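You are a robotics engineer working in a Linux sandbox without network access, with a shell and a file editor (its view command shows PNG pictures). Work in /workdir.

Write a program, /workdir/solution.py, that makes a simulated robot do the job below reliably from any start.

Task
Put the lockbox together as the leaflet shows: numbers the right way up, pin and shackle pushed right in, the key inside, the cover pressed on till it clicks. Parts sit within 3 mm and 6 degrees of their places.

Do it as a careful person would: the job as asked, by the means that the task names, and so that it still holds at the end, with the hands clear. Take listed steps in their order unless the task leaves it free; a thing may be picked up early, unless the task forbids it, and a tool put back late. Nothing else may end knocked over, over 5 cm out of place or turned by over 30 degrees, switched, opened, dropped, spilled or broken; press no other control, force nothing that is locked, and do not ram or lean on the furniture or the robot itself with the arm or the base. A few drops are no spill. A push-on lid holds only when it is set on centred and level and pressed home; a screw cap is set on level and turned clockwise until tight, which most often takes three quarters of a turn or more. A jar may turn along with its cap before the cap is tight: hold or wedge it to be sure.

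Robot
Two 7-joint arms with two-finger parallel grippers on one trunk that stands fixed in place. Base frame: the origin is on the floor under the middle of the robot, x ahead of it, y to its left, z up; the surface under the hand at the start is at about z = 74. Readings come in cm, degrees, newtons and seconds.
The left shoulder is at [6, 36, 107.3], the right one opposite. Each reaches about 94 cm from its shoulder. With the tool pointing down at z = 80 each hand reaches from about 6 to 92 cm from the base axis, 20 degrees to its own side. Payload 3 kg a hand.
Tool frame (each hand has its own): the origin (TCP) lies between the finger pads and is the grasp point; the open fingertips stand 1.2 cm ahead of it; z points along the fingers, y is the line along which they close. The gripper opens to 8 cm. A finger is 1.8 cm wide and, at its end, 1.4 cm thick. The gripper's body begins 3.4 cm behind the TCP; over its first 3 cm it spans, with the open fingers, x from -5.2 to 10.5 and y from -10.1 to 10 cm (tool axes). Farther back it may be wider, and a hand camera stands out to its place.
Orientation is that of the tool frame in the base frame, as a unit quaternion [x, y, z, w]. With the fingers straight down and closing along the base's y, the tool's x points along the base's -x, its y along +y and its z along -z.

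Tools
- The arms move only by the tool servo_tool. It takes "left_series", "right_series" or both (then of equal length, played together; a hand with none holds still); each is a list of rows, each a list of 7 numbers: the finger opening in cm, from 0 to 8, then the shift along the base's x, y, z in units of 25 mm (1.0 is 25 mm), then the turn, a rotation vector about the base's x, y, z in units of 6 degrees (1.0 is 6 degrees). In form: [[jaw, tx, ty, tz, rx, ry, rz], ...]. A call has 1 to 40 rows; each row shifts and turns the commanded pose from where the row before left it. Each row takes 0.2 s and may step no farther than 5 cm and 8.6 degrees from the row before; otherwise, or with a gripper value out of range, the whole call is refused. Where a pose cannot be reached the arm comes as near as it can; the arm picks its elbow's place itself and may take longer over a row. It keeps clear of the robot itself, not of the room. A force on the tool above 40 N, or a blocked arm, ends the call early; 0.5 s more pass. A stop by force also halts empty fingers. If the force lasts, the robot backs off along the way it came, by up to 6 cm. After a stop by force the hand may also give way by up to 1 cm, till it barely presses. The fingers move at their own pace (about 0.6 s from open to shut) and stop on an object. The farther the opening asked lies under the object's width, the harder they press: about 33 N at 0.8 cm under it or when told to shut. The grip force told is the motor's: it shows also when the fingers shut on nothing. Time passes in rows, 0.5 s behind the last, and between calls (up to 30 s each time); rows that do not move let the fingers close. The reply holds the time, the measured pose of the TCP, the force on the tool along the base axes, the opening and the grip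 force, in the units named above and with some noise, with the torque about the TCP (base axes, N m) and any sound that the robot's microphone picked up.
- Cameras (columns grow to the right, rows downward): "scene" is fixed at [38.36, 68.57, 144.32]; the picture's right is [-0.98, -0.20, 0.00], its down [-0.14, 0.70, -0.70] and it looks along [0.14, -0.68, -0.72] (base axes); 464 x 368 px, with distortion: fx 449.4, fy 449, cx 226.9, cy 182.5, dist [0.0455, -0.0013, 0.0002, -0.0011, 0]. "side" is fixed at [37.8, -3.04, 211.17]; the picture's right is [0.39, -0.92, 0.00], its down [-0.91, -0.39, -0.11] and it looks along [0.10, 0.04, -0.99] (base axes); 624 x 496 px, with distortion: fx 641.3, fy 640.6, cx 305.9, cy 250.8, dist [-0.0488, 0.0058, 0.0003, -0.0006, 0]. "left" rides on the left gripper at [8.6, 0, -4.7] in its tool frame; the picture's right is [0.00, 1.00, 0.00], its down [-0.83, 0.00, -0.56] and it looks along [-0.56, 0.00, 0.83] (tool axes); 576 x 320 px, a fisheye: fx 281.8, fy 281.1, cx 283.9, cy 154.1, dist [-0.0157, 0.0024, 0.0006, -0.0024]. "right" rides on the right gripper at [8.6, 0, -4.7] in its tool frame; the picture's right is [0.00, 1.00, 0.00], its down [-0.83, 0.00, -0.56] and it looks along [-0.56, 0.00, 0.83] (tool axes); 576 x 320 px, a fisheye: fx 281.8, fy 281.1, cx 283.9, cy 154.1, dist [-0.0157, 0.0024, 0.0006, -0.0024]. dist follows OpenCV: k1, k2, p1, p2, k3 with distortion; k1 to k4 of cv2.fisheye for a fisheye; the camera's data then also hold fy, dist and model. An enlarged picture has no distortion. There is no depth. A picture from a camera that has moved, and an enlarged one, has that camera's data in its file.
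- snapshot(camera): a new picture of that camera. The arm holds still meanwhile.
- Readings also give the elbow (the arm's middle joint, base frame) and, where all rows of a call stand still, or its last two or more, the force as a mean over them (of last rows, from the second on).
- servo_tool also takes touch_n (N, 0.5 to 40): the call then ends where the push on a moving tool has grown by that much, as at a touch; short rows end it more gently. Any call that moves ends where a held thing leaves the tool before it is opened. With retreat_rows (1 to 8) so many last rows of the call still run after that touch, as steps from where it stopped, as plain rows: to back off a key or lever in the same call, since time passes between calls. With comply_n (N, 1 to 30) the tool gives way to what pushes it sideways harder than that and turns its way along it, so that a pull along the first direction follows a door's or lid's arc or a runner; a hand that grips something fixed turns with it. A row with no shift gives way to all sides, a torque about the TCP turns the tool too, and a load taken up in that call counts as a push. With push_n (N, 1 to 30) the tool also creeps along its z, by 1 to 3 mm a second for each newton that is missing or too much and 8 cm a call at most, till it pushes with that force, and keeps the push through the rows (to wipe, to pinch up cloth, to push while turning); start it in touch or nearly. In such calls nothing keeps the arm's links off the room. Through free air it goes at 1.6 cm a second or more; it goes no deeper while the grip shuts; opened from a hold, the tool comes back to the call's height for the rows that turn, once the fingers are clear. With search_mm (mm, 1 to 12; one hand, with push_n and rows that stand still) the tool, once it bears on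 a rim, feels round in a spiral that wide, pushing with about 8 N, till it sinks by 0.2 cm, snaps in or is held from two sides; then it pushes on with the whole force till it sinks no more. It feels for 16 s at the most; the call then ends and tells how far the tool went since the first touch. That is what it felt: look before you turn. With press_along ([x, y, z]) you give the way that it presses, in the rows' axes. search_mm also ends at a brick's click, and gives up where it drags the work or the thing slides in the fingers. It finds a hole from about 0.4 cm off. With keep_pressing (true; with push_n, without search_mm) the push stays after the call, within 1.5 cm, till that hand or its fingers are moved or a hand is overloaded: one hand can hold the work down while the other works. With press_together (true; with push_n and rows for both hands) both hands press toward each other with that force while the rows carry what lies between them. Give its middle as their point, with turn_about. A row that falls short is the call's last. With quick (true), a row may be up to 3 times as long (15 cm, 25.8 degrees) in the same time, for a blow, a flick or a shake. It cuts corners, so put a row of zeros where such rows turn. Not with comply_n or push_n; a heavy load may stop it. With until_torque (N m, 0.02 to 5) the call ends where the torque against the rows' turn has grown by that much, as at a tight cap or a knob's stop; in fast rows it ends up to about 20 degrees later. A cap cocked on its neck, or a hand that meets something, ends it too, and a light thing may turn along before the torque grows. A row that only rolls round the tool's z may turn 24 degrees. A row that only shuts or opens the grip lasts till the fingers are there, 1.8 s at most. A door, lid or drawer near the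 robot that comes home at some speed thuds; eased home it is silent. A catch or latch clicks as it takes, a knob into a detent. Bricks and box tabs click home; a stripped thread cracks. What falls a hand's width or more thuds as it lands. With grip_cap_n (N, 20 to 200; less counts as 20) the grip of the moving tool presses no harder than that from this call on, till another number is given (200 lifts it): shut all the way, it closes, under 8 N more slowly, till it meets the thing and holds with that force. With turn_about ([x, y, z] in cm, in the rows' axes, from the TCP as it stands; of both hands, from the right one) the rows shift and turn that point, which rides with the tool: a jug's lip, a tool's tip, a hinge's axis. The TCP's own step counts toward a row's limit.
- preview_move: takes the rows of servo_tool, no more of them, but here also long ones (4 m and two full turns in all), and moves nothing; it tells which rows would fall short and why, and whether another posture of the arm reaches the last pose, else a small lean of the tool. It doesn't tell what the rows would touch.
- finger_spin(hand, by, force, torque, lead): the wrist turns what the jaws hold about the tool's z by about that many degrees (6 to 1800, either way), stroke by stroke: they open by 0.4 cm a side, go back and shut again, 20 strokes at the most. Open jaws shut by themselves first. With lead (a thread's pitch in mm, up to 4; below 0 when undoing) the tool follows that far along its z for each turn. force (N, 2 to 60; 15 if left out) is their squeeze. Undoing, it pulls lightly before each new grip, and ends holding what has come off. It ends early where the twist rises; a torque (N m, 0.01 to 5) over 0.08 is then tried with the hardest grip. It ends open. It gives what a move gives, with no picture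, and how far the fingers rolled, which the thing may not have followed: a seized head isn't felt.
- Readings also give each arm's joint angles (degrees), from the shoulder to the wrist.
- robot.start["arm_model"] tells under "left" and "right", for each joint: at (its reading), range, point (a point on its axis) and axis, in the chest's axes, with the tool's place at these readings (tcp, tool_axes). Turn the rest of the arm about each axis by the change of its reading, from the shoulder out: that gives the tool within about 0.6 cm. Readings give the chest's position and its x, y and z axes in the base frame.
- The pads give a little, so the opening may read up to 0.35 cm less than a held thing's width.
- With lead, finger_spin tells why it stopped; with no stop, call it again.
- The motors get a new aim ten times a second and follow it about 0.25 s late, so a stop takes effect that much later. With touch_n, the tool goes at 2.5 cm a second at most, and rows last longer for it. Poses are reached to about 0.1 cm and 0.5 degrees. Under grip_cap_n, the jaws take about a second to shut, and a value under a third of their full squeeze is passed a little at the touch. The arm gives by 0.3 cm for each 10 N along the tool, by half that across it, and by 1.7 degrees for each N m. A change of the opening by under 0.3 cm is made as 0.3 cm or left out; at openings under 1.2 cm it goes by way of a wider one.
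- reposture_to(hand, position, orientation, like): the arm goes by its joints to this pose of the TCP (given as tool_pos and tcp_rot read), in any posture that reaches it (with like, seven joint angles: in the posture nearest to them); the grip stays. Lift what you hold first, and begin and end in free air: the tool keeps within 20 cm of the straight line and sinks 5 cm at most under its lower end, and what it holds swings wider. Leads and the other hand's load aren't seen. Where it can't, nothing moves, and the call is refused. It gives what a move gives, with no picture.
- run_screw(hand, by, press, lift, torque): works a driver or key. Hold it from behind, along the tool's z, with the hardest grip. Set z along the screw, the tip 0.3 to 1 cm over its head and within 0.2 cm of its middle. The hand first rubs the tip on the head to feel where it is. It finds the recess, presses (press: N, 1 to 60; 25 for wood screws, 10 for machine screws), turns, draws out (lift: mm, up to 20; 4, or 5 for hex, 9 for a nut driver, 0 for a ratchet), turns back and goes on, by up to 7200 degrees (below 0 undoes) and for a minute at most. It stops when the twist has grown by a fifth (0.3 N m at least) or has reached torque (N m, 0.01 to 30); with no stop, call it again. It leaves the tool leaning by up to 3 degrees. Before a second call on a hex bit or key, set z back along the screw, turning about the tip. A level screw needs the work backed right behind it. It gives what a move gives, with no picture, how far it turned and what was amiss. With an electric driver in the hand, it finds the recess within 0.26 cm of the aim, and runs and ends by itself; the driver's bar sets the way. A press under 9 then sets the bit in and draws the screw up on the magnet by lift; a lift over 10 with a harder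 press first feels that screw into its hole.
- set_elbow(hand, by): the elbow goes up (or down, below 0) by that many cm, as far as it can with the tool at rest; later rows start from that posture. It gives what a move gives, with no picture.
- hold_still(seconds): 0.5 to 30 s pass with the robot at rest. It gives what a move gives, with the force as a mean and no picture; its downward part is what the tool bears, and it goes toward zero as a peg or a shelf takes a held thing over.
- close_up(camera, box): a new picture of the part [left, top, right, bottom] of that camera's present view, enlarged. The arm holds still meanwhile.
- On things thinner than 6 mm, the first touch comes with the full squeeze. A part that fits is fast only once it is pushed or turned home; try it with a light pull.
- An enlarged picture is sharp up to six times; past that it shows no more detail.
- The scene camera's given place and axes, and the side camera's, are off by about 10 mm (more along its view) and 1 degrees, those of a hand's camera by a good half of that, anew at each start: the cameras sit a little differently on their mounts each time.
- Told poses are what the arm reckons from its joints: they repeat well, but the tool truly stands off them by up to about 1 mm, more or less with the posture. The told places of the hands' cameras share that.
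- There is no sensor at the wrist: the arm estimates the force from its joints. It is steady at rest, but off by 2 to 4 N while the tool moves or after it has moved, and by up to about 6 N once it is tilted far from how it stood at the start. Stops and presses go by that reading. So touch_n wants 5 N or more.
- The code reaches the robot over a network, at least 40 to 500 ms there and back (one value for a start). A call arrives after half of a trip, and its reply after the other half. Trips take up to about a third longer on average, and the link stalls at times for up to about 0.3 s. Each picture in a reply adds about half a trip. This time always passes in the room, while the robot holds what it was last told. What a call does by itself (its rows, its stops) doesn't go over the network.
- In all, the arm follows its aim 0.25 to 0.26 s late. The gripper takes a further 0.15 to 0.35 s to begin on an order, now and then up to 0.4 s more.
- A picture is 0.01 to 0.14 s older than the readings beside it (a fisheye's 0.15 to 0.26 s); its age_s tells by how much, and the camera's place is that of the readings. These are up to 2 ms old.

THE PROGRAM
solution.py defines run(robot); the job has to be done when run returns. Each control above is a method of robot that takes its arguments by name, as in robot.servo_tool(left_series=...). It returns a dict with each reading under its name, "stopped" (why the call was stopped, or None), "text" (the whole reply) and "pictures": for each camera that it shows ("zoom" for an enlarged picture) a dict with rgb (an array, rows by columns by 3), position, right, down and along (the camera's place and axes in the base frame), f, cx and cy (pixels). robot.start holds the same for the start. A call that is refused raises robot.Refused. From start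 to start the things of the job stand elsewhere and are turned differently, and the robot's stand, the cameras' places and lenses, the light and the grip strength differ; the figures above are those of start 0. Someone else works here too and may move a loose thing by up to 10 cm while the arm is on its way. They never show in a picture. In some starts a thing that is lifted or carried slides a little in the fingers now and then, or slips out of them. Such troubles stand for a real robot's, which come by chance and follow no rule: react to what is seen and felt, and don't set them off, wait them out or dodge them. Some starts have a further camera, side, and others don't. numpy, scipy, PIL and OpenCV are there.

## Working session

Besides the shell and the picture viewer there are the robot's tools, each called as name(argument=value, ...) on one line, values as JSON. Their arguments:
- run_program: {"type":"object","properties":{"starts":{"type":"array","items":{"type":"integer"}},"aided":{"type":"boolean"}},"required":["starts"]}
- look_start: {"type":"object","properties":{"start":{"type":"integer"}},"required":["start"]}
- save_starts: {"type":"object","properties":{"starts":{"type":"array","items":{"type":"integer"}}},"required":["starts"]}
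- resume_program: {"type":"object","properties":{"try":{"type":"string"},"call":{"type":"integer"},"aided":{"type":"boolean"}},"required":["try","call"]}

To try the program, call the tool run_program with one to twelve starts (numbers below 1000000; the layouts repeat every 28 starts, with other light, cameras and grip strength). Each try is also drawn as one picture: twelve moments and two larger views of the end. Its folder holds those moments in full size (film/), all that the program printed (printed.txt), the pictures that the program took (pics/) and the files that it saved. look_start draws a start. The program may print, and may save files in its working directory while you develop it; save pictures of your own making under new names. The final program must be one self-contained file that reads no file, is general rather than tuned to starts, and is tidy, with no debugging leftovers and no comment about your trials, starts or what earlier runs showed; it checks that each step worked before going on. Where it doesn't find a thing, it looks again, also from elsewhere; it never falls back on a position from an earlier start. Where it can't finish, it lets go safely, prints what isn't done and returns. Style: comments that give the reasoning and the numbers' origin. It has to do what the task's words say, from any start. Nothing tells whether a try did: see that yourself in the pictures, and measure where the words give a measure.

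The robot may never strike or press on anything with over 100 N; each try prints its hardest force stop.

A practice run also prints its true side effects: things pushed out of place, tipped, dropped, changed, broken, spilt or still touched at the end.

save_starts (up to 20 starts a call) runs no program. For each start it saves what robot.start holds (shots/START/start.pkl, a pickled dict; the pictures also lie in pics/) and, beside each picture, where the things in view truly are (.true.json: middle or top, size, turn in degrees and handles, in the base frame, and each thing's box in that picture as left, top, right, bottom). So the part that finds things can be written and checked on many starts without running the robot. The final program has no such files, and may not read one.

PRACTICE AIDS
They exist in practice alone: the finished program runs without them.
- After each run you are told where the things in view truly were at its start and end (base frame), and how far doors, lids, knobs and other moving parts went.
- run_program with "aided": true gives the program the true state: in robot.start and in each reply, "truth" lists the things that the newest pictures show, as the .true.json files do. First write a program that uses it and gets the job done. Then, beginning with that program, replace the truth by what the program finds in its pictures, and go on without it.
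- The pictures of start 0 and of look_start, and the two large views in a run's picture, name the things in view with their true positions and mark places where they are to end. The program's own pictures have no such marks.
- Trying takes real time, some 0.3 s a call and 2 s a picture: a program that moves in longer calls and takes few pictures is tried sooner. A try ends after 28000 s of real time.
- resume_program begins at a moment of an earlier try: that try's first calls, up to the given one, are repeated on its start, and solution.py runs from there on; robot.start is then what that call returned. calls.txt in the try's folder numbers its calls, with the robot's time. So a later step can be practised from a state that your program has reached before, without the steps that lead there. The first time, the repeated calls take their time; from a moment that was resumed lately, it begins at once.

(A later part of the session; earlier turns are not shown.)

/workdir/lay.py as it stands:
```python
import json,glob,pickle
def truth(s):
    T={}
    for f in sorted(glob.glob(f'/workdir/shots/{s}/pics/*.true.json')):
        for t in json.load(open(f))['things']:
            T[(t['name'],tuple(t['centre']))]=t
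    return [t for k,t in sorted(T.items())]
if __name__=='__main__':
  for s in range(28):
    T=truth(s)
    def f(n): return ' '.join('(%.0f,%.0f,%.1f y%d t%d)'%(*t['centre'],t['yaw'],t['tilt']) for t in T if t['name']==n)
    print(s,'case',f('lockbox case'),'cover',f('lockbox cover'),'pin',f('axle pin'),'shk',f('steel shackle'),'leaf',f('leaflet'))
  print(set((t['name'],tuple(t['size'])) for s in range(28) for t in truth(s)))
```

```bash
cd /workdir; cat src/70_plan.py
```

```text
# ---------------------------------------------------------------------------
# Planning: which arm takes what, in which grip, and where it goes
# ---------------------------------------------------------------------------

HOVER = 8.0  # from this far above a grip the camera has the part in the middle of its picture
ELBOW_ROOM = 3.0  # left round what is set down: a finger and its way to open


@dataclass(frozen=True, eq=False)
class Grip:
    G: np.ndarray  # the tool's pose in the part's frame
    width: float  # of the part between the pads
    opening: float
    cost: float  # 0 if the part can go into the case in this grip
    settle: np.ndarray = field(default_factory=lambda: np.eye(4))  # from how the part is to lie to how it is let go


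def grips(at, yaws, width, opening, cost=0):
    """Upright grips with the TCP at `at`, and leaning ones whose fingertips come just as far down."""
    for yaw in yaws:
        for lean in (0, 12, -12, 24, -24, 36, -36):
            rise = TIP * (math.cos(math.radians(lean)) - 1) + 0.9 * abs(math.sin(math.radians(lean)))
            yield Grip(at @ hand_pose((0, 0, rise), yaw, lean), width, opening, cost + abs(lean) / 12)


def over_pin(x):
    """Upright over a point of a pin that lies on its head and its tip, the fingertips just off the table."""
    return shift(x, 0, 0) @ turn(Y, 3.3) @ shift(0, 0, TIP + 0.09 - carry(PIN_LYING.lift, x * X)[2])


def standing_up(yaw):
    """A flat wheel is taken with the hand leaning one way and let go with it leaning the other way, each as far
    as the hand clears the table. It is then 11 degrees short of upright, and would take 21 to fall back."""
    G = inverse(WHEEL_FLAT.lift) @ turn(Z, yaw) @ hand_pose((0.32, 0, 1.57), 0, 48)
    return Grip(G, 3.0, 4.4, 1, pose(0.15 * Z, (hand_pose((0, 0, 0), 0, -31) @ inverse(G))[:3, :3]))


STANDING_UP = [standing_up(yaw) for yaw in range(0, 360, 20)]
GRIPS = {
    # Over its centre of mass, or beside the pin's head once that is in the way.
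    CASE: [*grips(shift(0, 0.3, -1.2), (90, -90), 7.8, 8.0), *grips(shift(0, 2.2, -1.2), (90, -90), 7.8, 8.0, 2.5)],
    # Between the case's other wheels there is room for the fingers only on a wheel's rim.
    WHEEL: [*grips(shift(0, 0, 0.65), (0, 180), 3.0, 4.0), *grips(shift(0, 0, 0.65), (90, -90), 1.2, 2.2, 1)],
    # Pin and shackle go in with the camera on the case's side, where it sees both. The pin's head
    # is taken so far out that the fingers clear the case when it is home.
    PIN: [*grips(over_pin(4.15), (0,), 1.2, 2.4), *grips(over_pin(4.15), (180,), 1.2, 2.4, 1),
          *grips(over_pin(0), (0, 180), 0.46, 1.6, 3), *grips(over_pin(-2), (0, 180), 0.46, 1.6, 4)],
    SHACKLE: [*grips(shift(0, 1.2, 0.9), (90,), 5.1, 6.3), *grips(shift(0, 1.2, 0.9), (-90,), 5.1, 6.3, 1),
              *grips(shift(0, -0.5, 0.9), (90, -90), 5.1, 6.3, 1), *grips(shift(0, -2.2, 0.9), (90, -90), 5.1, 6.3, 2)],
    KEY: [*grips(shift(-1.56, 0, 1.15), (0, 180), 2.5, 3.6)],
    COVER: [*grips(shift(0, -2.67, 1.75), (0, 180), 1.25, 3.0)],
}


@dataclass(frozen=True, eq=False)
class Step:
    name: str
    part: Part
    home: np.ndarray  # the part's pose in the finished case
    over: tuple  # from there to where it is clear of the case's top
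    feelers: tuple  # if it is stopped, it is tried this far off, in turn: about as far as its place takes it from
    way: np.ndarray = None  # from home to where a part that is pushed in from the side starts

    def at(self, C, offset=(0, 0, 0)):
        return C @ pose(offset) @ self.home

    def station(self, C, G):
        """Where the part is held while it and the case are measured: beside the case, where it stands
        out against the table. The camera is then over the case, or leans so as to see it."""
        if self.way is None:
            beside = -np.sign(G[0, 0]) * (CASE.high[0] + self.part.high[0] + 1.1)
            return self.at(C, self.over + (beside - self.home[0, 3]) * X)
        return self.at(C, self.way + self.over) @ G @ turn(Y, 30) @ inverse(G)


# In the leaflet's order. Pin and shackle start with their tips 0.5 cm before the wall.
STEPS = [*(Step(f"wheel {k + 1}", WHEEL, pose(AXLE + x * X), (0, 0, 3.9), (0.18 * X,)) for k, x in enumerate(CRADLES)),
         Step("pin", PIN, pose(AXLE + 0.85 * X), (0, 0, 4.5), (0.18 * Z, 0.18 * Y, 0.35 * Z), 8.1 * X),
         Step("shackle", SHACKLE, shift(0, 8.5, -1.82), (0, 0, 4.5), (0.18 * Z, 0.18 * X, 0.35 * Z), 3.95 * Y),
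         Step("key", KEY, shift(0, -5.1, -1.25), (0, 0, 3.2), ()),
         Step("cover", COVER, np.eye(4), (0, 0, 3.3), (0.12 * X, 0.12 * Y))]


def find_in_wall(step, C, views, screens):
    """A pin or shackle, and how far it is from home. If it was let go on its way in, it sags about the mouth of
    its hole or lies before it."""
    part, out, length, found = lying(step.part), unit(step.way), max(step.way), []
    mouth = C @ pose(np.where(out, CASE.high, step.home[:3, 3])) @ turn(Z, 90 * out[1])
    screens = [*screens, (C, CASE.low, CASE.high)]
    for depth in np.arange(-0.15, length + 0.5, 0.1):
        loose, sag = depth > length - 0.6, min(3 + 9 * depth, 21) / 2
        moves = shift(0, 0, -1.2 * loose) @ turn(Y, sag) @ grid(
            0, (0.4 * loose, 0.2), (1.2 * loose, 0.3), 0, (sag, 1.5), (sag / 2, 1.5))
        level = inverse(mouth) @ step.at(C, depth * out)
        best = search(mounted(part.edges, level), mouth, views, moves, part.channel, 0.08, screens)
        found.append((Fit(best.T @ level, best.score), depth))
    return max(found, key=lambda candidate: candidate[0].score)


def find_in_case(step, C, views, screens):
    """Where a step's part is in or on the case (None if it isn't seen there), and whether that is its place."""
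    home, view = step.at(C), views[-1]
    if step.part is WHEEL:
        # In its cradle a wheel has about 0.15 cm of play. Upright digits give over 0.4, an empty cradle about 0.
        return None, max(digits_upright(view, home @ shift(x, 0, 0)) for x in (-0.15, 0, 0.15)) > 0.22
    if step.part is KEY:
        screens = [*screens, *((C, *wall) for wall in WALLS)]
        return None, contrast(KEY, measure(KEY, home, view, 0.45, 12, screens).T, view, screens) > 0.4
    if step.part is COVER:
        found = max((measure_cover(home @ shift(x, 0, 0), views, screens) for x in (0, -1.2, 1.2)),
                    key=lambda found: found.score)
        distance, angle = gap(found.T, home)
        # The open case has the cover's outline, but not its windows and letters.
        return (found.T, distance < 0.4 and angle < 3) if found.score > 0.72 else (None, False)
    found, depth = find_in_wall(step, C, views, screens)
    return (found.T, depth < 0.45) if found.score > 0.27 else (None, False)


# place: where the thing is to be set down on the table, or None if it goes into the case.
Move = namedtuple("Move", "cost thing arm grip place")


def has_room(arm, T, opening, heights, for_fingers=None):
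    """Whether a hand can come down to a pose."""
    return (arm.comfortable(T) and arm.comfortable(raised(T, HOVER)) and clears(carry(T, HAND_POINTS), heights)
            and clears(carry(T, finger_points(opening)), heights if for_fingers is None else for_fingers))


def cheapest(moves):
    return min(moves, key=lambda move: move.cost, default=None)


class Planner:
    """Finds the next move for the steps that are left. It moves nothing."""

    def __init__(self, arms, scene, steps, mishaps):
        self.arms, self.scene, self.steps, self.mishaps = arms, scene, steps, mishaps
        # By the time of a step, the parts of the earlier ones no longer lie about.
        self.spaces, gone = {}, scene.along_with(scene.case)
        for step in steps:
            gone = gone + scene.of(step.part)
            self.spaces[step] = scene.heights(gone)

    def cost(self, arm, T):
        """An arm likes a pose in the middle of its reach, and none at which something went wrong."""
        gaps = [gap(T, where) for who, where in self.mishaps if who is arm]
        return abs(arm.stretch(T) - 45) / 50 + 1.5 * sum(distance < 1.5 and angle < 8 for distance, angle in gaps)

    def picks(self, thing, without=()):
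        if self.scene.covered(thing, without):
            return []
        heights, beside = self.scene.heights(without), self.scene.heights([thing, *without], unpropped=thing)
        return [Move(grip.cost + self.cost(arm, thing.T @ grip.G), thing, arm, grip, None)
                for arm in self.arms for grip in (STANDING_UP if thing.rest is WHEEL_FLAT else GRIPS[thing.part])
                if has_room(arm, thing.T @ grip.G, grip.opening, heights, beside)]

    def fitters(self, step, C):
        """The arms and grips with which a step can be done on a case at C."""
        heights = self.spaces[step]
        poses = [step.at(C)] if step.way is None else [step.at(C, step.way * s) for s in (1, 0, 0.5, 0.25, 0.75)]
        if not all(self.scene.top[cells(T[:3, 3])] and clears(carry(T, body_points(step.part, 0.5)), heights)
                   for T in poses):
            return []
        return [(arm, grip) for arm in self.arms for grip in GRIPS[step.part] if not grip.cost
                and all(has_room(arm, T @ grip.G, grip.opening, heights) for T in [*poses, step.station(C, grip.G)])]

    def site_cost(self, C, picks):
        """How many parts would have to change grips for a case at C; None if a step can't be done there."""
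        cost = 0
        for step in sorted(self.steps, key=lambda step: step.way is None):
            fitters = self.fitters(step, C)
            if not fitters or (step.way is not None and self.crowds(step, C)):
                return None
            cost += sum(not any((move.arm, move.grip) in fitters for move in moves)
                        for thing, moves in picks.items() if thing.part is step.part) / (3 if step.part is WHEEL else 1)
        return cost

    def crowds(self, step, C):
        """Whether what this step leaves standing out of the case would be too near to a later part."""
        taken = footprint(step.at(C), step.part.low, step.part.high, ELBOW_ROOM - 0.5)
        return any(taken[cells(carry(thing.T, grip.G[:3, 3]))] for later in self.steps[self.steps.index(step) + 1:]
                   for thing in self.scene.of(later.part) for grip in GRIPS[later.part][:1])

    def places(self, thing, near):
        """Poses on bare table with room all round, the nearest first; the ways into the case stay free."""
        scene, rest = self.scene, ON_TABLE[thing.part]
        heights = scene.heights(scene.along_with(thing))
        for step in self.steps:
            if step.way is not None and thing.part is not CASE:
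                heights[footprint(step.at(scene.case.T, step.way), step.part.low, step.part.high)] = np.inf
        room = scene.room(heights)
        outline = np.concatenate([carry(inverse(thing.T) @ other.T, body_points(other.part, 1.0))
                                  for other in scene.along_with(thing)])
        spots = level_grid(range(30, 72, 2), range(-40, 41, 2), scene.table).reshape(-1, 3)
        turns = [turn(Z, yaw_of(thing.T) + yaw) @ rest.lift for yaw in sorted(range(-180, 180, 15), key=abs)]
        for spot in sorted(spots, key=lambda spot: np.linalg.norm(spot[:2] - near)):
            if room[cells(spot)] > ELBOW_ROOM:
                for T in (pose(spot) @ turned for turned in turns):
                    if room[cells(carry(T, outline))].min() > ELBOW_ROOM:
                        yield T

    def relocation(self, thing, near, judge=lambda T: 0):
        """The best way to set a thing down elsewhere; judge gives a place's cost, or None if it won't do."""
        picks, moves = sorted(self.picks(thing), key=lambda move: move.cost), []
        heights = self.scene.heights(self.scene.along_with(thing))
        for T in self.places(thing, near) if picks else ():
            cost = judge(T)
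            pick = None if cost is None else next(
                (m for m in picks if has_room(m.arm, T @ m.grip.settle @ m.grip.G, m.grip.opening, heights)), None)
            if pick:
                T = T @ pick.grip.settle
                cost += self.cost(pick.arm, T @ pick.grip.G) + np.linalg.norm(T[:2, 3] - near) / 20
                moves.append(pick._replace(cost=pick.cost + cost, place=T))
                if len(moves) == 60:
                    break
        return cheapest(moves)

    def clearing(self, thing):
        """A way to move a neighbour that keeps the fingers from a thing."""
        for other in sorted(self.scene.things, key=lambda other: gap(other.T, thing.T)[0]):
            if other.rest and other is not thing and self.picks(thing, self.scene.along_with(other)):
                move = self.case_move() if other.part is CASE else self.aside(other)
                if move:
                    return move
        return None

    def aside(self, thing):
        """A way to set a thing down well clear of where it is."""
        taken = footprint(*thing.box(), ELBOW_ROOM)

        def judge(T):
            if taken[cells(carry(T, body_points(thing.part, 1.0)))].any():
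                return None
            return self.site_cost(T, {}) if thing.part is CASE else 0

        return self.relocation(thing, np.array([45.0, thing.T[1, 3]]), judge)

    def free_picks(self):
        """How each loose thing could be taken, were the case and the other wheels out of the way."""
        return {thing: self.picks(thing, self.scene.along_with(self.scene.case) + self.scene.of(WHEEL))
                for thing in self.scene.things if thing.rest}

    def case_move(self):
        picks = self.free_picks()
        # Both arms work well in front of the robot's middle.
        return self.relocation(self.scene.case, np.array([44.0, 0.0]), lambda C: self.site_cost(C, picks))

    def next_move(self):
        case, step = self.scene.case, self.steps[0]
        if self.site_cost(case.T, {}) is None:
            return self.case_move() or self.clearing(case)
        if self.steps == STEPS:
            # Moving the empty case once may save several parts a change of grip.
            move = self.case_move()
            if move and move.cost + 0.5 < self.site_cost(case.T, self.free_picks()):
                return move
        things, fitters = self.scene.of(step.part), self.fitters(step, case.T)
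        direct = cheapest(move._replace(cost=move.cost + self.cost(move.arm, step.at(case.T) @ move.grip.G))
                          for thing in things for move in self.picks(thing) if (move.arm, move.grip) in fitters)
        if direct and direct.cost < 3:
            return direct
        for thing in things:
            heights = self.scene.heights([thing])
            move = self.relocation(thing, np.array([48.0, (thing.T[1, 3] + case.T[1, 3]) / 2]), lambda T: min(
                (self.cost(arm, T @ grip.G) for arm, grip in fitters
                 if has_room(arm, T @ grip.G, grip.opening, heights)), default=None))
            if move:
                return move
        return direct or next(filter(None, map(self.clearing, things)), None)
```

```bash
cd /workdir; cat src/80_job.py
```

```text
# ---------------------------------------------------------------------------
# The job
# ---------------------------------------------------------------------------

TABLE = 74.0  # about; it is felt before anything is measured
TOUCH = 6.0  # N; the force reading alone wanders by up to 4 N
SEEN = 0.45  # least share of a part's edges that a close look has to find
MOST_MOVES = 60  # the job takes about twelve


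class Job:
    def __init__(self, robot):
        self.robot, self.arms = robot, [Arm(robot, "left"), Arm(robot, "right")]
        self.table, self.felt = TABLE, False
        self.scene, self.surveys = None, 0
        self.done = []  # steps that were seen to have worked
        self.doubted = []  # rests and poses for which a close look didn't find what an overview had shown
        self.mishaps = []  # arms and their poses at which something went wrong
        self.handled = set()  # parts that have been lifted, and so may have fallen
        self.searches = Counter()  # how often a step's part has been missed
        self.move, self.G = None, None  # what is in a hand, and how
        self.origin = None  # where that can be put back; None while it sticks in the case's wall

    def todo(self):
        return [step for step in STEPS if step not in self.done]

    def planner(self):
        return Planner(self.arms, self.scene, self.todo(), self.mishaps)

    # --- getting about

    def travel(self, arm, goal):
        for other in self.arms:
            if other is not arm or (arm.twist() > 45 and not self.move):
                self.park(other)
        self.cross(arm, goal)

    def park(self, arm):
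        if gap(arm.T, arm.standby)[0] > 1:
            try:
                self.cross(arm, arm.standby)
            except NoWay:
                # By its joints the arm swings wide, so it first gets as far from everything as it can.
                arm.move(raised(arm.T, max(0, arm.standby[2, 3] - arm.T[2, 3])))
                arm.move(shift(45 - arm.T[0, 3], 0, 0) @ arm.T)
                arm.unwind()
        if arm.twist() > 25:
            arm.unwind()

    def cross(self, arm, goal):
        """Up, across and down, as low as everything on the way allows."""
        points, carried = np.r_[HAND_POINTS, finger_points(arm.jaw)], []
        if self.move and self.move.arm is arm:
            carried = self.scene.along_with(self.move.thing)
            self.scene.put(self.move.thing, arm.T @ inverse(self.G))
            points = np.r_[points, *(carry(inverse(arm.T) @ t.T, body_points(t.part, 1.0)) for t in carried)]
        heights = self.scene.heights(carried, 1.0) if self.scene else np.full(MAP_SHAPE, self.table)
        for bends in self.routes(arm, goal, carried):
            # The lowest level clears the case, wherever someone may have pushed it.
            for level in (4.5, 6, 9, 16, 29):
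                way = [raised(T, max(0, self.table + level - carry(T, points)[:, 2].min()))
                       for T in (arm.T, *bends, goal)]
                if all(clears(carry(T, points), heights) for a, b in zip(way, way[1:]) for T in arm.path(a, b, 2.0)):
                    if arm.reaches(*way, goal):
                        return arm.go(*way, goal, step=2.0 if carried else 4.0)
                    break
        self.mishaps.append((arm, goal))
        raise NoWay(f"the {arm.name} hand finds no way")

    def routes(self, arm, goal, carried):
        """Lists of poses to go by. A load keeps over bare table where it can: it does no harm there if it falls."""
        if carried:
            poses = [arm.T, *arm.path(arm.T, goal, 1.0)]
            start, end = ((T @ inverse(self.G))[:3, 3] for T in (arm.T, goal))

            def bends(spots):
                gone = np.cumsum(np.linalg.norm(np.diff([start, *spots, end], axis=0)[:, :2], axis=1))
                turned = [poses[round((len(poses) - 1) * length / gone[-1])] for length in gone[:-1]]
                return [shift(*(spot - (T @ inverse(self.G))[:3, 3])[:2], 0) @ T for spot, T in zip(spots, turned)]

            detours = map(bends, self.scene.detours(carried, start, end))
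            yield from itertools.islice((way for way in detours if all(map(arm.comfortable, way))), 0, 12, 3)
        yield []
        # In the middle of its reach an arm has room to turn, away from the leaflet and from the trunk.
        for x in (50, 42):
            yield [shift(x - T[0, 3], 0, 0) @ T for T in (arm.T, goal)]
            yield [shift(x - T[0, 3], 20 * arm.side - T[1, 3], 0) @ T for T in (arm.T, goal)]

    def lower(self, arm, goal, slack, step=0.3):
        """Comes down to a pose, feeling its way, and tells whether it got to within slack of it."""
        arm.move(goal, step=step, touch_n=TOUCH)
        if self.move and arm.width < self.move.grip.width - 0.3:
            raise Trouble(f"the {self.move.thing.part.name} has slipped")
        return arm.T[2, 3] - goal[2, 3] < slack

    # --- surveying

    def prepare(self):
        for arm in self.arms:
            # The pads need a plain background, and another place gives them another one.
            for place in (arm.standby, shift(8, -12 * arm.side, -4) @ arm.standby):
                if arm.calibration < 0.5:
                    self.travel(arm, place)
                    arm.calibrate()

    def overview(self, arm, x, y, pitch):
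        """A wide picture with the camera 38 cm above the table."""
        arm.jaw = 8.0
        T = hand_pose((x, y, 0), 0, pitch)
        self.travel(arm, raised(T, self.table + 38 - (T @ arm.mount)[2, 3]))
        return arm.look_in((124, 0, 444, 300))

    def survey(self):
        """Maps the table, each time from somewhat other places."""
        left, right = self.arms
        aside = (0, 5, -5)[self.surveys % 3]
        self.surveys += 1
        views = [self.overview(left, 36, 28 + aside, 30), self.overview(left, 58, 28 + aside, 15),
                 self.overview(left, 58, aside, 15), self.overview(left, 36, aside, 30)]
        ahead = self.overview(left, 38, 5, -20)
        views += [self.overview(right, 36, aside - 28, 30), self.overview(right, 58, aside - 28, 15)]

        def scene():
            leaflet = find_leaflet(ahead, self.table)
            return Scene(views, leaflet.T if leaflet.score > 0.4 else None,
                         find_near_edge(views[3], self.table), self.table)

        before, self.scene = self.scene and self.scene.case, scene()
        if not self.felt:
            self.feel_table(right)
            self.scene = scene()
        self.scene.find([CASE_STANDING], 1, self.doubted)
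        case, todo = self.scene.case, self.todo()
        if not case:
            return
        if before and todo == STEPS[-1:] and case.T[:3, 0] @ before.T[:3, 0] < -0.9:
            case.T = case.T @ turn(Z, 180)  # under the cover it looks the same either way round
        for step in self.done:
            self.scene.add(Thing(step.part, None, step.at(case.T)))
        if todo and todo[0].part in self.handled:
            self.review(right, [step for step in todo if step.part is todo[0].part])
        for part, rests in RESTS.items():
            missing = sum(step.part is part for step in self.todo()) - len(self.scene.of(part))
            self.scene.find(rests, missing, self.doubted)

    def feel_table(self, arm):
        room = self.scene.room(self.scene.heights())
        spots = level_grid(range(36, 60), range(-30, 5), self.table).reshape(-1, 3)
        T = hand_pose(spots[room[cells(spots)].argmax()] + TIP * Z, 0)
        arm.jaw = 2.0
        self.travel(arm, raised(T, 3))
        if arm.move(raised(T, -3), step=0.12, touch_n=TOUCH):
            self.table = arm.T[2, 3] - TIP
        self.felt = True
        arm.go(raised(arm.T, HOVER))

    def over_case(self, first):
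        """Brings a hand's camera over the case, then to two of its sides; it yields the arm each time."""
        case, heights, sides = self.scene.case, self.scene.heights(margin=1.0), []
        for pitch in (28, 8, 8):
            for arm, yaw in itertools.product(sorted(self.arms, key=lambda arm: arm is not first), (0, 90, -90, 180)):
                T = arm.aimed(carry(case.T, Y), 21, yaw_of(case.T) + yaw, pitch)
                if (yaw, pitch) not in sides and has_room(arm, T, 8.0, heights):
                    sides.append((yaw, pitch))
                    arm.jaw = 8.0
                    with contextlib.suppress(NoWay):
                        self.travel(arm, T)
                        yield arm
                        break

    def review(self, first, steps):
        """Sees whether the parts of these steps are in their places, and notes those that got only part way."""
        case, scene = self.scene.case, self.scene
        views, places, screens = {step: [] for step in steps}, {}, []
        for arm in self.over_case(first):
            screens, correction = screens + arm.fingers(), np.eye(4)
            if steps[0].part is not COVER:
                # Each view is tied to the case, which takes out the errors of arm and camera.
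                seen = measure(CASE, case.T, arm.look(corners(*case.box(), 1.0)), 0.6, 4, arm.fingers())
                if seen.score < SEEN:
                    raise Trouble("the case isn't where it was seen")
                correction = case.T @ inverse(seen.T)
            for step in list(views):
                ends = [step.at(case.T, offset) for offset in ((0, 0, 0), step.way) if offset is not None]
                margin = 2.5 if step.part is COVER else 0.8
                view = arm.look(np.concatenate([corners(T, step.part.low, step.part.high, margin) for T in ends]))
                view.camera = correction @ view.camera
                views[step].append(view)
                places[step], home = find_in_case(step, case.T, views[step], screens)
                if home and (step.part is not COVER or any(arm.clicked for arm in self.arms)):
                    del views[step]
            if not views:
                break
        self.done = [step for step in STEPS if step not in views and step in (*self.done, *steps)]
        scene.things = [thing for thing in scene.things if thing.rest]
        for step in self.done:
            scene.add(Thing(step.part, None, step.at(case.T)))
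        for step in views:
            if places.get(step) is not None:
                scene.add(Thing(step.part, ON_CASE[step.part], places[step]))

    # --- measuring

    def locate(self, arm, thing, radius, screens=()):
        """Measures a thing from where the hand is. Someone may have moved it since it was last seen."""
        view, screens = arm.look(corners(*thing.box(), radius + 0.4)), [*arm.fingers(), *screens]
        if thing.part is COVER:
            found = measure_cover(thing.T, [view], screens)
        else:
            T = thing.T if thing.rest.lift is None else self.scene.on_table(thing.T, thing.rest)
            screens += [self.scene.case.box()] * (thing.part is not CASE)
            found = measure(lying(thing.part), T, view, radius, radius * (16 if thing.part is WHEEL else 7), screens)
        if found.score < SEEN:
            self.doubted.append((thing.rest, thing.T))
            raise Trouble(f"the {thing.part.name} isn't where it was seen")
        if not thing.read:
            thing.read = True
            found = found if digits_upright(view, found.T) > 0 else Fit(found.T @ turn(Z, 180), found.score)
        self.scene.put(thing, found.T)

    def locate_case(self, arm):
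        part = self.move.thing.part
        held = arm.T @ inverse(self.G), part.low, (*part.high[:2], 0.35) if part is COVER else part.high
        self.locate(arm, self.scene.case, 0.75, [held])
        return self.scene.case.T

    def check_hold(self, arm):
        """Measures how the part sits in the fingers; it may have slid between the pads."""
        part, grip = self.move.thing.part, self.move.grip
        if abs(arm.width - grip.width) > 0.3:
            raise Trouble(f"the {part.name} has slipped")
        view = arm.look(corners(arm.T @ inverse(self.G), part.low, part.high, 1.0))
        found = measure_held(part, arm.T @ inverse(self.G), view, arm.fingers())
        if found.score < SEEN:
            raise Trouble(f"the {part.name} isn't in the fingers as it was taken")
        self.G = inverse(found.T) @ arm.T
        distance, angle = gap(self.G, grip.G)
        if distance > 0.9 or angle > 9:
            raise Trouble(f"the {part.name} has slid far in the fingers")
        # One camera judges the height of a thin part less well than the table did that it was taken from.
        ends = corners(np.eye(4), part.low, part.high)
        sunk = (carry(inverse(self.G), ends) - carry(inverse(grip.G), ends))[:, 2]
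        if part in (PIN, SHACKLE) and abs(sunk).max() < 0.18:
            self.G = grip.G @ inverse(as_pose(as_six(inverse(self.G) @ grip.G) * (1, 1, 0, 0, 0, 1)))

    # --- taking and setting down

    def approach(self, move):
        hover = raised(move.thing.T @ move.grip.G, HOVER)
        move.arm.jaw = move.grip.opening
        distance, angle = gap(move.arm.T, hover)
        if distance > 1.5 or angle > 10 or abs(move.arm.width - move.arm.jaw) > 0.2 or not move.thing.read:
            self.travel(move.arm, hover)
            self.locate(move.arm, move.thing, 1.05)

    def take(self, move):
        arm, thing, grip = move.arm, move.thing, move.grip
        self.approach(move)
        # A last look with the fingertips just above the part, where the camera errs least.
        arm.go(raised(thing.T @ grip.G, 3.2), step=2.0)
        self.locate(arm, thing, 0.3)
        goal = thing.T @ grip.G
        arm.go(raised(goal, 3.1), step=0.5)
        if not self.lower(arm, goal, 0.25, 0.4):
            self.mishaps.append((arm, goal))
            raise Trouble(f"the fingers were stopped on their way to the {thing.part.name}")
        arm.set_jaw(grip.width - 1 if grip.width > 1.5 else 0)  # 0.8 cm under its width gives the full squeeze
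        if abs(arm.width - grip.width) > 0.3:
            self.mishaps.append((arm, goal))
            arm.set_jaw(grip.opening)
            raise Trouble(f"the fingers didn't close on the {thing.part.name} as they should")
        # The pads centre the part, but its height in them is what the hand had reached.
        self.G = inverse(thing.T) @ raised(goal, arm.T[2, 3] - goal[2, 3])
        self.move, self.origin = move._replace(grip=replace(grip, G=self.G)), thing.T
        self.handled.add(thing.part)
        if thing.rest in (ON_CASE[PIN], ON_CASE[SHACKLE]):
            self.draw_out(arm, next(step for step in STEPS if step.part is thing.part))
        arm.go(raised(arm.T, 2.5), step=0.7)

    def draw_out(self, arm, step):
        """Levels a part that hangs in its hole, and pulls it clear of the wall."""
        C, out = self.scene.case.T, unit(step.way)
        depth = carry(inverse(C), self.origin[:3, 3]) @ out - step.home[:3, 3] @ out
        self.origin = None
        arm.go(step.at(C, depth * out) @ self.G, step=0.3)
        arm.go(step.at(C, step.way + out) @ self.G, step=0.4)
        self.origin = self.scene.on_table(step.at(C, step.way + out), ON_TABLE[step.part])

    def set_down(self, place):
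        arm, thing = self.move.arm, self.move.thing
        self.travel(arm, raised(place @ self.G, 5))
        if not self.lower(arm, raised(place @ self.G, -0.3 if thing.part is COVER else -0.05), 0.8):
            self.mishaps.append((arm, place @ self.G))
            raise Trouble(f"something is in the way of the {thing.part.name}")
        self.scene.put(thing, place)
        self.let_go(self.move.grip.opening)

    def relocate(self, move):
        self.take(move)
        self.set_down(move.place)
        thing = move.thing
        thing.read &= thing.rest is not WHEEL_FLAT
        thing.rest = ON_TABLE[thing.part]
        self.scene.put(thing, self.scene.on_table(thing.T, thing.rest))

    def let_go(self, opening):
        arm, self.move = self.move.arm, None
        arm.set_jaw(opening)
        arm.go(raised(arm.T, 3.2), step=0.6)

    # --- the steps

    def install(self, step):
        arm, thing = self.move.arm, self.move.thing
        for off in [np.zeros(3), *(sign * feeler for feeler in step.feelers for sign in (1, -1))]:
            # Part and case are measured from one pose, so that the camera's errors mostly cancel.
            self.travel(arm, step.station(self.scene.case.T, self.G) @ self.G)
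            self.check_hold(arm)
            C = self.locate_case(arm) @ pose(off)
            if self.put_in(arm, step, C) if step.way is None else self.push_in(arm, step, C):
                break
        else:
            raise Trouble(f"the {step.name} doesn't go in")
        thing.rest, thing.T = None, step.at(self.scene.case.T)
        self.review(arm, [step])
        if step not in self.done:
            raise Trouble(f"the {step.name} isn't in its place")

    def put_in(self, arm, step, C):
        home, over = step.at(C) @ self.G, step.at(C, step.over) @ self.G
        arm.go(over, step=1.5)
        if step.part is WHEEL:
            # The compartment leaves the fingers no room to open wider.
            placed, opening = self.lower(arm, raised(home, 0.05), 0.3), 3.3
        elif step.part is KEY:
            # The fingers don't fit into the pocket, so the key falls its last 1.4 cm.
            placed, opening = self.lower(arm, raised(home, 1.45), 0.3), 3.2
        else:
            placed, opening = self.press_on(arm, home), 3.0
        if placed:
            self.let_go(opening)
        else:
            arm.go(over, step=0.6)
        return placed

    def push_in(self, arm, step, C):
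        start = step.at(C, step.way) @ self.G
        arm.go(raised(start, 3), step=1.5)
        if not self.lower(arm, start, 0.3, 0.5):
            return False
        arm.go(start, step=0.3)
        origin, self.origin = self.origin, None
        if self.slide_home(arm, step):
            self.let_go(self.move.grip.opening)
            return True
        out = C[:3, :3] @ unit(step.way)
        arm.go(pose(out * ((start - arm.T)[:3, 3] @ out + 0.3)) @ arm.T, step=0.4)
        self.origin = origin
        return False

    def slide_home(self, arm, step):
        """Pushes in strokes. The case slides at about 5 N, too little to feel, so it is watched instead:
        it has to stay put until the part is home, and then go along with it."""
        case = self.scene.case
        out = case.T[:3, :3] @ unit(step.way)

        def depth():
            return (arm.T @ inverse(self.G) - step.at(case.T))[:3, 3] @ out

        for stroke in (1.7, 2.2, 2.2, 3, 3):
            last = depth() < stroke
            before, stroke = depth(), depth() + 0.4 if last else stroke
            arm.move(pose(-out * stroke) @ arm.T, step=0.2, touch_n=15)
            view = arm.look(corners(*case.box(), 1.0))
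            slid = measure_slide(CASE, case.T, view, -out, np.arange(-0.3, stroke + 0.3, 0.05), arm.fingers())
            if slid.score < 0.3:
                return False
            self.scene.put(case, slid.T)
            if last or depth() > before - stroke + 0.5:
                return depth() < 0.35
        return False

    def press_on(self, arm, home):
        """The cover meets its catches 0.15 cm above home. They take at about 18 N; the robot stops by itself at 40."""
        for each in self.arms:
            each.clicked = False
        if self.lower(arm, raised(home, 0.2), 0.25):
            for force in (22, 10):
                if not arm.clicked:
                    arm.move(raised(arm.T, -1.3), step=0.1, touch_n=force)
        if arm.clicked:
            arm.move(raised(arm.T, 0.1), step=0.1)
        return arm.clicked

    # --- all of it

    def advance(self):
        """Makes one move toward the next step, and tells whether it is worth going on."""
        step = self.todo()[0]
        if not self.scene.case or not self.scene.of(step.part):
            return self.look_for(step)
        move = self.planner().next_move()
        if not move:
            raise Trouble(f"there is no way to get at the {step.name}")
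        if not move.thing.read:
            self.approach(move)
        elif move.place is None:
            self.take(move)
            self.install(step)
        else:
            self.relocate(move)
        return True

    def look_for(self, step):
        """Looks again, from elsewhere and with the things moved aside that a part may lean on or lie under."""
        hiders = [None, *((CASE, COVER) if step.part in self.handled else (COVER, CASE)), None, None]
        self.searches[step] += 1
        if self.searches[step] > len(hiders):
            print(f"the {step.name if self.scene.case else 'case'} is nowhere to be seen")
            return False
        for thing in self.scene.of(hiders[self.searches[step] - 1]) if self.scene.case else ():
            move = self.planner().aside(thing)
            if move:
                self.relocate(move)
        self.survey()
        return True

    def holding(self):
        arm = self.move.arm
        return arm.width > arm.jaw + 0.2 and not arm.lost()

    def withdraw(self):
        """Puts back what is still held, or else down where it is, and lifts the hands clear."""
        if self.move and self.origin is not None and self.holding():
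            with contextlib.suppress(Trouble):
                self.set_down(self.origin)
        if self.move:
            arm, grip, aloft = self.move.arm, self.move.grip, self.origin is not None and self.holding()
            self.move = None
            if aloft and abs(arm.force[2]) < TOUCH:
                arm.move(raised(arm.T, self.table - arm.T[2, 3]), step=0.3, touch_n=TOUCH)
            arm.set_jaw(min(grip.opening, grip.width + 0.35))
        for arm in self.arms:
            if arm.T[2, 3] < self.table + 10:
                arm.move(raised(arm.T, self.table + 10 - arm.T[2, 3]), step=0.8)

    def work(self):
        surveyed = False
        for _ in range(MOST_MOVES):
            try:
                if not surveyed:
                    self.withdraw()
                    self.prepare()
                    self.survey()
                    surveyed = True
                if not (self.todo() and self.advance()):
                    break
            except (Trouble, self.robot.Refused) as trouble:
                print(f"{trouble}; looking again")
                surveyed = False
        for finish in (self.withdraw, *(functools.partial(self.park, arm) for arm in self.arms)):
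            with contextlib.suppress(Trouble, self.robot.Refused):
                finish()


def run(robot):
    job = Job(robot)
    job.work()
    print("not done: " + ", ".join(step.name for step in job.todo()) if job.todo() else "the lockbox is together")
```

```bash
cd /workdir; cat dbg.py t2.py ed.py mont.py; sed -n 1,80p dev.py; ls runs/034 runs/034/*
```

```text
# ===== development hooks =====
import pickle as _pk, time as _tm, traceback as _tb
np.set_printoptions(suppress=True,precision=2,linewidth=220)
MOST_MOVES=26;DROPS=[]
_LOG=[];_J=[];_ST={'n':0,'job':None,'pic':0}
class _Robot:
    def __init__(s,r): s._r=r;s.start=r.start;s.Refused=r.Refused
    def __getattr__(s,k):
        f=getattr(s._r,k)
        def g(**kw):
            job=_ST['job'];key=[q for q in kw if q.endswith('_series')]
            if k=='servo_tool' and job and job.move and _ST.get('rows') is not None:
                rows=kw[key[0]];n=_ST['rows']
                if n<len(rows):
                    _ST['rows']=None
                    if n: f(**{**kw,key[0]:rows[:n]});_ST['n']+=1
                    _ST['n']+=1;r=dict(f(**{key[0]:[[min(8,job.move.grip.width+1)]+[0]*6]*2}));r['stopped']='injected: the held thing left the tool'
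                    _p('   stop INJECTED at',r[key[0][:-7]+'_tool_pos']);return r
                _ST['rows']-=len(rows)
            _ST['n']+=1;r=f(**kw)
            if k=='close_up': _ST['pic']+=1
            if r.get('truth'): _ST['truth']=r['truth']
            if k=='servo_tool':
                h=[l for l in r['text'].split('\n') if l.startswith('heard')]
                if r['stopped'] or h: _p('   stop',(r['stopped'] or '')[:90],h)
            if k=='servo_tool' and 'short' in r['text']: _p('   short',r['text'][:160].replace('\n',' '))
            if 'clock' in r: _ST['t']=r['clock']
            if k=='servo_tool':
                h='left' if 'left_series' in kw else 'right';_J.append((_ST['n'],h,r[h+'_tool_pos'],r[h+'_joint angles']))
            if k=='preview_move' and 'fall short' in r['text']: _p('   preview',r['text'][:200].replace('\n',' '))
            return r
        return g
def _p(*a):
  with open('dbg.txt','a') as f: print('[%d] %.0fs'%(_ST['n'],_ST.get('t',0)),*a,file=f)
_print=print
def print(*a,file=None):
    if file is None: _p('!!',*a);_print(*[str(x)[:70] if 'Traceback' not in str(x) else str(x)[-600:] for x in a])
    else: _print(*a,file=file)
def _note(name,view,items,screens=()):
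    im=view.rgb[:,:,::-1].copy()
    for k,(m,T) in enumerate(items):
        for q in trace(m,T,view,screens).pixels:
            if abs(q).max()<5000: cv2.circle(im,tuple(np.round(q*16).astype(int)),10,[(0,0,255),(0,255,0),(255,255,0)][k%3],-1,cv2.LINE_AA,4)
    cv2.putText(im,'%d %s'%(_ST['n'],name),(4,16),0,.55,(0,255,255),1)
    cv2.imwrite('n%03d_%s.jpg'%(_ST['n'],name.split()[0]),im,[1,80])
_look_in=Arm.look_in
def _li(s,box):
    v=_look_in(s,box);v.no=_ST['pic'];v.corr=(s.T,s.mount);return v
Arm.look_in=_li
def _rec(kind,view,**kw): _LOG.append(dict(kind=kind,no=view.no,call=_ST['n'],corr=view.corr,**kw))
_measure,_mc,_mh,_ms=measure,measure_cover,measure_held,measure_slide
def measure(part,T,view,radius,angle,screens=()):
    f=_measure(part,T,view,radius,angle,screens);_p('  measure',part.name,'%.2f'%f.score,as_six(inverse(T)@f.T)[[0,1,2,5]])
    _note('%s %.2f'%(part.name,f.score),view,[(part.edges,f.T)],screens);_rec('measure',view,part=part.name,T=T,out=f.T,score=f.score,screens=screens);return f
def measure_cover(T,views,screens=()):
    f=_mc(T,views,screens)
    if len(views)==1:
        _p('  measure cover %.2f'%f.score,as_six(inverse(T)@f.T));_note('cover %.2f'%f.score,views[0],[(COVER.edges,f.T)],screens);_rec('cover',views[0],T=T,out=f.T,score=f.score,screens=screens)
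    return f
def measure_held(part,T,view,screens):
    f=_mh(part,T,view,screens);_p('  held',part.name,'%.2f'%f.score,as_six(inverse(view.tool)@f.T@inverse(T)@view.tool))
    _note('held %.2f'%f.score,view,[(part.edges,f.T)],screens);_rec('held',view,part=part.name,T=T,out=f.T,score=f.score,screens=screens);return f
def measure_slide(part,T,view,way,distances,screens):
    f=_ms(part,T,view,way,distances,screens);_p('  slide %.2f'%f.score,'%.2f'%((f.T-T)[:3,3]@way))
    _note('slide %.2f'%f.score,view,[(part.edges,f.T)],screens);_rec('slide',view,T=T,out=f.T,score=f.score,screens=screens,way=way);return f
def _wrap(cls,name,after=None,before=None):
    f=getattr(cls,name)
    def g(s,*a,**k):
        if before: before(s,*a,**k)
        r=f(s,*a,**k)
        if after: after(s,r,*a,**k)
        return r
    setattr(cls,name,g)
def _desc(m):
    return 'none' if not m else '%s at %s %d, %s arm, cost %.1f (grip %d lean %d) %s'%(m.thing.part.name,m.thing.T[:2,3].round(1),yaw_of(m.thing.T),m.arm.name,m.cost,m.grip.cost,np.linalg.norm(lean_and_yaw(m.thing.T@m.grip.G)[0]),'' if m.place is None else '-> %s %d'%(m.place[:2,3],yaw_of(m.place)))
_wrap(Planner,'next_move',lambda s,r:_p('PLAN',s.steps[0].name,':',_desc(r)))
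_wrap(Arm,'calibrate',lambda s,r:_p('cal',s.name,'%.2f'%s.calibration,as_six(inverse(s.told_mount)@s.mount)))
_wrap(Job,'feel_table',lambda s,r,a:_p('table %.3f'%s.table,a.force))
def _map(job,*a):
    sc=job.scene;_p('SURVEY',*['%s(%.1f %.1f %d)'%(t.part.name,*t.T[:2,3],yaw_of(t.T)) for t in sc.things if t.rest])
    h=sc.heights();im=np.zeros(MAP_SHAPE+(3,),np.uint8);im[sc.bare]=(200,200,200);k=h>job.table
    im[k]=cv2.applyColorMap(np.uint8(np.clip((h-74)*30,0,255)),cv2.COLORMAP_JET)[k];cv2.imwrite('map%03d.png'%_ST['n'],np.ascontiguousarray(im[::-1,::-1]))
    _LOG.append(dict(kind='survey',call=_ST['n'],views=[(o.view.no,o.view.corr) for o in sc.overviews],table=job.table,done=[STEPS.index(s) for s in job.done],things=[(t.part.name,t.T) for t in sc.things]))
_wrap(Job,'survey',_map)
_wrap(Job,'take',lambda s,r,m:_p('  taken, width',m.arm.width))
_wrap(Job,'lower',lambda s,r,arm,goal,*a:_p('  lowered',(arm.T-goal)[:3,3],arm.force,'rows left',_ST.get('rows')))
_wrap(Job,'slide_home',lambda s,r,arm,step:_p('  slide_home',r,as_six(inverse(step.at(s.scene.case.T))@arm.T@inverse(s.G)),arm.force))
_du=digits_upright
def digits_upright(view,W):
    r=_du(view,W);abs(r)>.15 and _p('  digits %.2f'%r);return r
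_fic=find_in_case
def find_in_case(step,C,views,screens):
    r=_fic(step,C,views,screens);_rec('review',views[-1],step=STEPS.index(step),C=C,out=r,screens=screens,camera=views[-1].camera)
    _p('  review',step.name,r[1],'' if r[0] is None else as_six(inverse(step.at(C))@r[0]))
    _note('review',views[-1],[(step.part.edges,step.at(C) if r[0] is None else r[0])],screens)
    return r
_wrap(Job,'review',lambda s,r,*a:_p('REVIEW done:',len(s.done)))
_wrap(Arm,'unwind',lambda s,r:_p('  unwound',s.name,s.joints))
_wrap(Job,'press_on',lambda s,r,arm,home:_p('  press_on',r,(arm.T-home)[:3,3],arm.force))
_wrap(Job,'__init__',lambda s,r,*a:_ST.update(job=s))
_wrap(Job,'take',None,lambda s,m:_arm_drop(m))
def _arm_drop(m):
    _ST['rows']=None
    for k,(name,rows) in enumerate(DROPS):
        if name==m.thing.part.name: _ST['rows']=rows;del DROPS[k];break
_run=run
def run(robot):
    t=_tm.time()
    try: _run(_Robot(robot))
    except Exception: print(_tb.format_exc())
    _pk.dump(_LOG,open('log.pkl','wb'));_pk.dump(_J,open('joints.pkl','wb'));_p('real %.0fs pics %d'%(_tm.time()-t,_ST['pic']))
from dev import *
def logs(run):
    L=pickle.load(open(f'runs/{run}/log.pkl','rb'));P=sorted(glob.glob(f'runs/{run}/pics/*_zoom.json'),key=lambda f:int(f.split('/')[-1].split('_')[0]))
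    def view(no,corr):
        f=P[no-1];p=json.load(open(f));p['rgb']=cv2.imread(f[:-4]+'png')[:,:,::-1].copy();return View(p,*corr) if isinstance(corr,tuple) else oldview(p,corr)
    return L,view
def sub(f,a,b):
    f=f if '/' in f or f.endswith('.py') else __import__('glob').glob('/workdir/src/%s*.py'%f)[0]
    s=open(f).read();assert s.count(a)==1,(f,s.count(a),a);open(f,'w').write(s.replace(a,b))
def span(f,a,b,new):
    f=f if '/' in f or f.endswith('.py') else __import__('glob').glob('/workdir/src/%s*.py'%f)[0]
    s=open(f).read();assert s.count(a)==1,(f,s.count(a),a);i=s.index(a);j=len(s) if b is None else s.index(b,i);open(f,'w').write(s[:i]+new+s[j:])
import sys,cv2,numpy as np
def mont(files,out,n=3,size=None):
    ims=[cv2.imread(f) if isinstance(f,str) else f for f in files]
    if size: ims=[cv2.resize(i,None,fx=size/i.shape[1],fy=size/i.shape[1],interpolation=cv2.INTER_AREA if size<i.shape[1] else cv2.INTER_CUBIC) for i in ims]
    H=max(i.shape[0] for i in ims);W=max(i.shape[1] for i in ims)
    n=min(n,len(ims))
    M=np.zeros((H*((len(ims)+n-1)//n),W*n,3),np.uint8)
    for k,i in enumerate(ims): M[k//n*H:k//n*H+i.shape[0],k%n*W:k%n*W+i.shape[1]]=i
    cv2.imwrite(out,M)
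if __name__=='__main__':
    mont(sys.argv[4:],sys.argv[1],int(sys.argv[2]),int(sys.argv[3]))
import glob,pickle,sys,cv2,numpy as np
np.set_printoptions(suppress=True,linewidth=200,precision=3)
for _f in sorted(glob.glob('/workdir/src/[0-8]*.py')): exec(compile(open(_f).read(),_f,'exec'))
from mont import mont
MOUNT = shift(8.58, 0, -4.765) @ turn(Y, -34.2) @ turn(Z, 90)
def oldview(p,corr=np.eye(4)):
    u,_,vt=np.linalg.svd(np.array([p['right'],p['down'],p['along']]).T);told=pose(p['position'],u@vt)
    v=View(p,told@inverse(MOUNT),MOUNT@corr);v.told=told;return v
from lay import truth
def draw(view,items,gain=1.0,screens=()):
    im=np.clip(view.rgb[:,:,::-1].astype(float)*gain,0,255).astype(np.uint8).copy()
    for k,(model,T) in enumerate(items):
        for q in trace(model,T,view,screens).pixels:
            if abs(q).max()<5000: cv2.circle(im,tuple(np.round(q*16).astype(int)),10,[(0,0,255),(0,255,0),(255,255,0),(255,0,255)][k%4],-1,cv2.LINE_AA,4)
    return im
def load(run):
    log,things=pickle.load(open(f'/workdir/runs/{run}/log.pkl','rb'))
    out=[]
    for n,p,w,h in log:
        p=dict(p);p['rgb']=cv2.imdecode(p['rgb'],1);out.append((n,p,w,h))
    return out,things
from scipy.optimize import least_squares
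def tru(t,z=None):
    c=np.array(t['centre'],float)
    if z is not None:c[2]=z
    return pose(c)@turn(Z,t['yaw'])
def dimfit(make,d0,groups,spread,channel='grey',reaches=(8,5,3,3),dw=None,verbose=True,screens=()):
    """make(d,k)->model for view k ; groups: list of [T,views]; refines d and T"""
    d=np.array(d0,float);dw=np.ones(len(d))*2 if dw is None else np.array(dw,float);spread=np.array(spread,float)
    T0=[g[0] for g in groups]
    for r in reaches:
        n=len(d);H=np.diag(dw**2)*1.0;b=-H@(d-d0);parts=[];allm=[]
        for gi,g in enumerate(groups):
            T,views=g[:2];J=[];M=[];W=[]
            for v in views:
                t=trace(make(d,v),T,v,());o,sl,ins=find_edges(v,channel,t,r);ok=ins&(sl>.012)
                cols=[]
                for k in range(n+6):
                    e=np.zeros(n+6);e[k]=1e-4
                    ed=make(d+e[:n],v)(carry(inverse(T),v.eye))
                    if len(ed.points)!=len(t.points): cols.append(np.zeros(len(o)));continue
                    cols.append(((v.project(carry(T@as_pose(e[n:]),ed.points))-t.pixels)*t.normals).sum(1)/1e-4)
                J.append(np.array(cols).T[ok]);M.append(o[ok]);W.append(np.minimum(sl[ok]/.036,1))
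            J=np.concatenate(J);M=np.concatenate(M);W=np.concatenate(W)/(1+(M/(r/3))**2)**2/4
            A=J.T@(J*W[:,None]);c=J.T@(M*W);S=np.diag(1/spread**2);A[n:,n:]+=S;c[n:]-=S@as_six(inverse(T0[gi])@T)
            K=A[:n,n:]@np.linalg.inv(A[n:,n:]);H+=A[:n,:n]-K@A[n:,:n];b+=c[:n]-K@c[n:];parts.append((A,c));allm.append(M)
        dd=np.linalg.solve(H,b);d=d+dd
        for g,(A,c) in zip(groups,parts): g[0]=g[0]@as_pose(np.linalg.solve(A[n:,n:],c[n:]-A[n:,:n]@dd))
        if verbose: print(r,'d',d,'med',np.median(abs(np.concatenate(allm))).round(2))
    return d
RUNS=['009_start0','009_start1']+['010_start%d'%i for i in range(2,14)]
def groups(name,runs=RUNS):
    cal=pickle.load(open('/workdir/v/cal.pkl','rb'));out=[]
    for r in runs:
        log,th=load(r)
        for t in th:
            if t['name']!=name: continue
            C=np.array(t['centre']);vs=[]
            for n,p,w,h in log:
                if n==name:
                    v=oldview(p,cal[r,h]);v.run=r
                    if np.linalg.norm(carry(inverse(v.told),C)[:2])<2.5: vs.append(v)
            if vs: out.append([tru(t),vs,t,r])
    return out
def crop(im,view,T,rad):
    c=view.project(T[:3,3]);r=rad*view.f/np.linalg.norm(view.eye-T[:3,3]);k=200/r
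    return cv2.warpAffine(im,np.array([[k,0,200-k*c[0]],[0,k,200-k*c[1]]]),(400,400),flags=cv2.INTER_CUBIC)
import json
def pic(run,n,corr=np.eye(4)):
    p=json.load(open(f'/workdir/runs/{run}/pics/{n}_zoom.json'));p['rgb']=cv2.imread(f'/workdir/runs/{run}/pics/{n}_zoom.png')[:,:,::-1].copy();return oldview(p,corr)ls: cannot access 'runs/034': No such file or directory
ls: cannot access 'runs/034/*': No such file or directory
```

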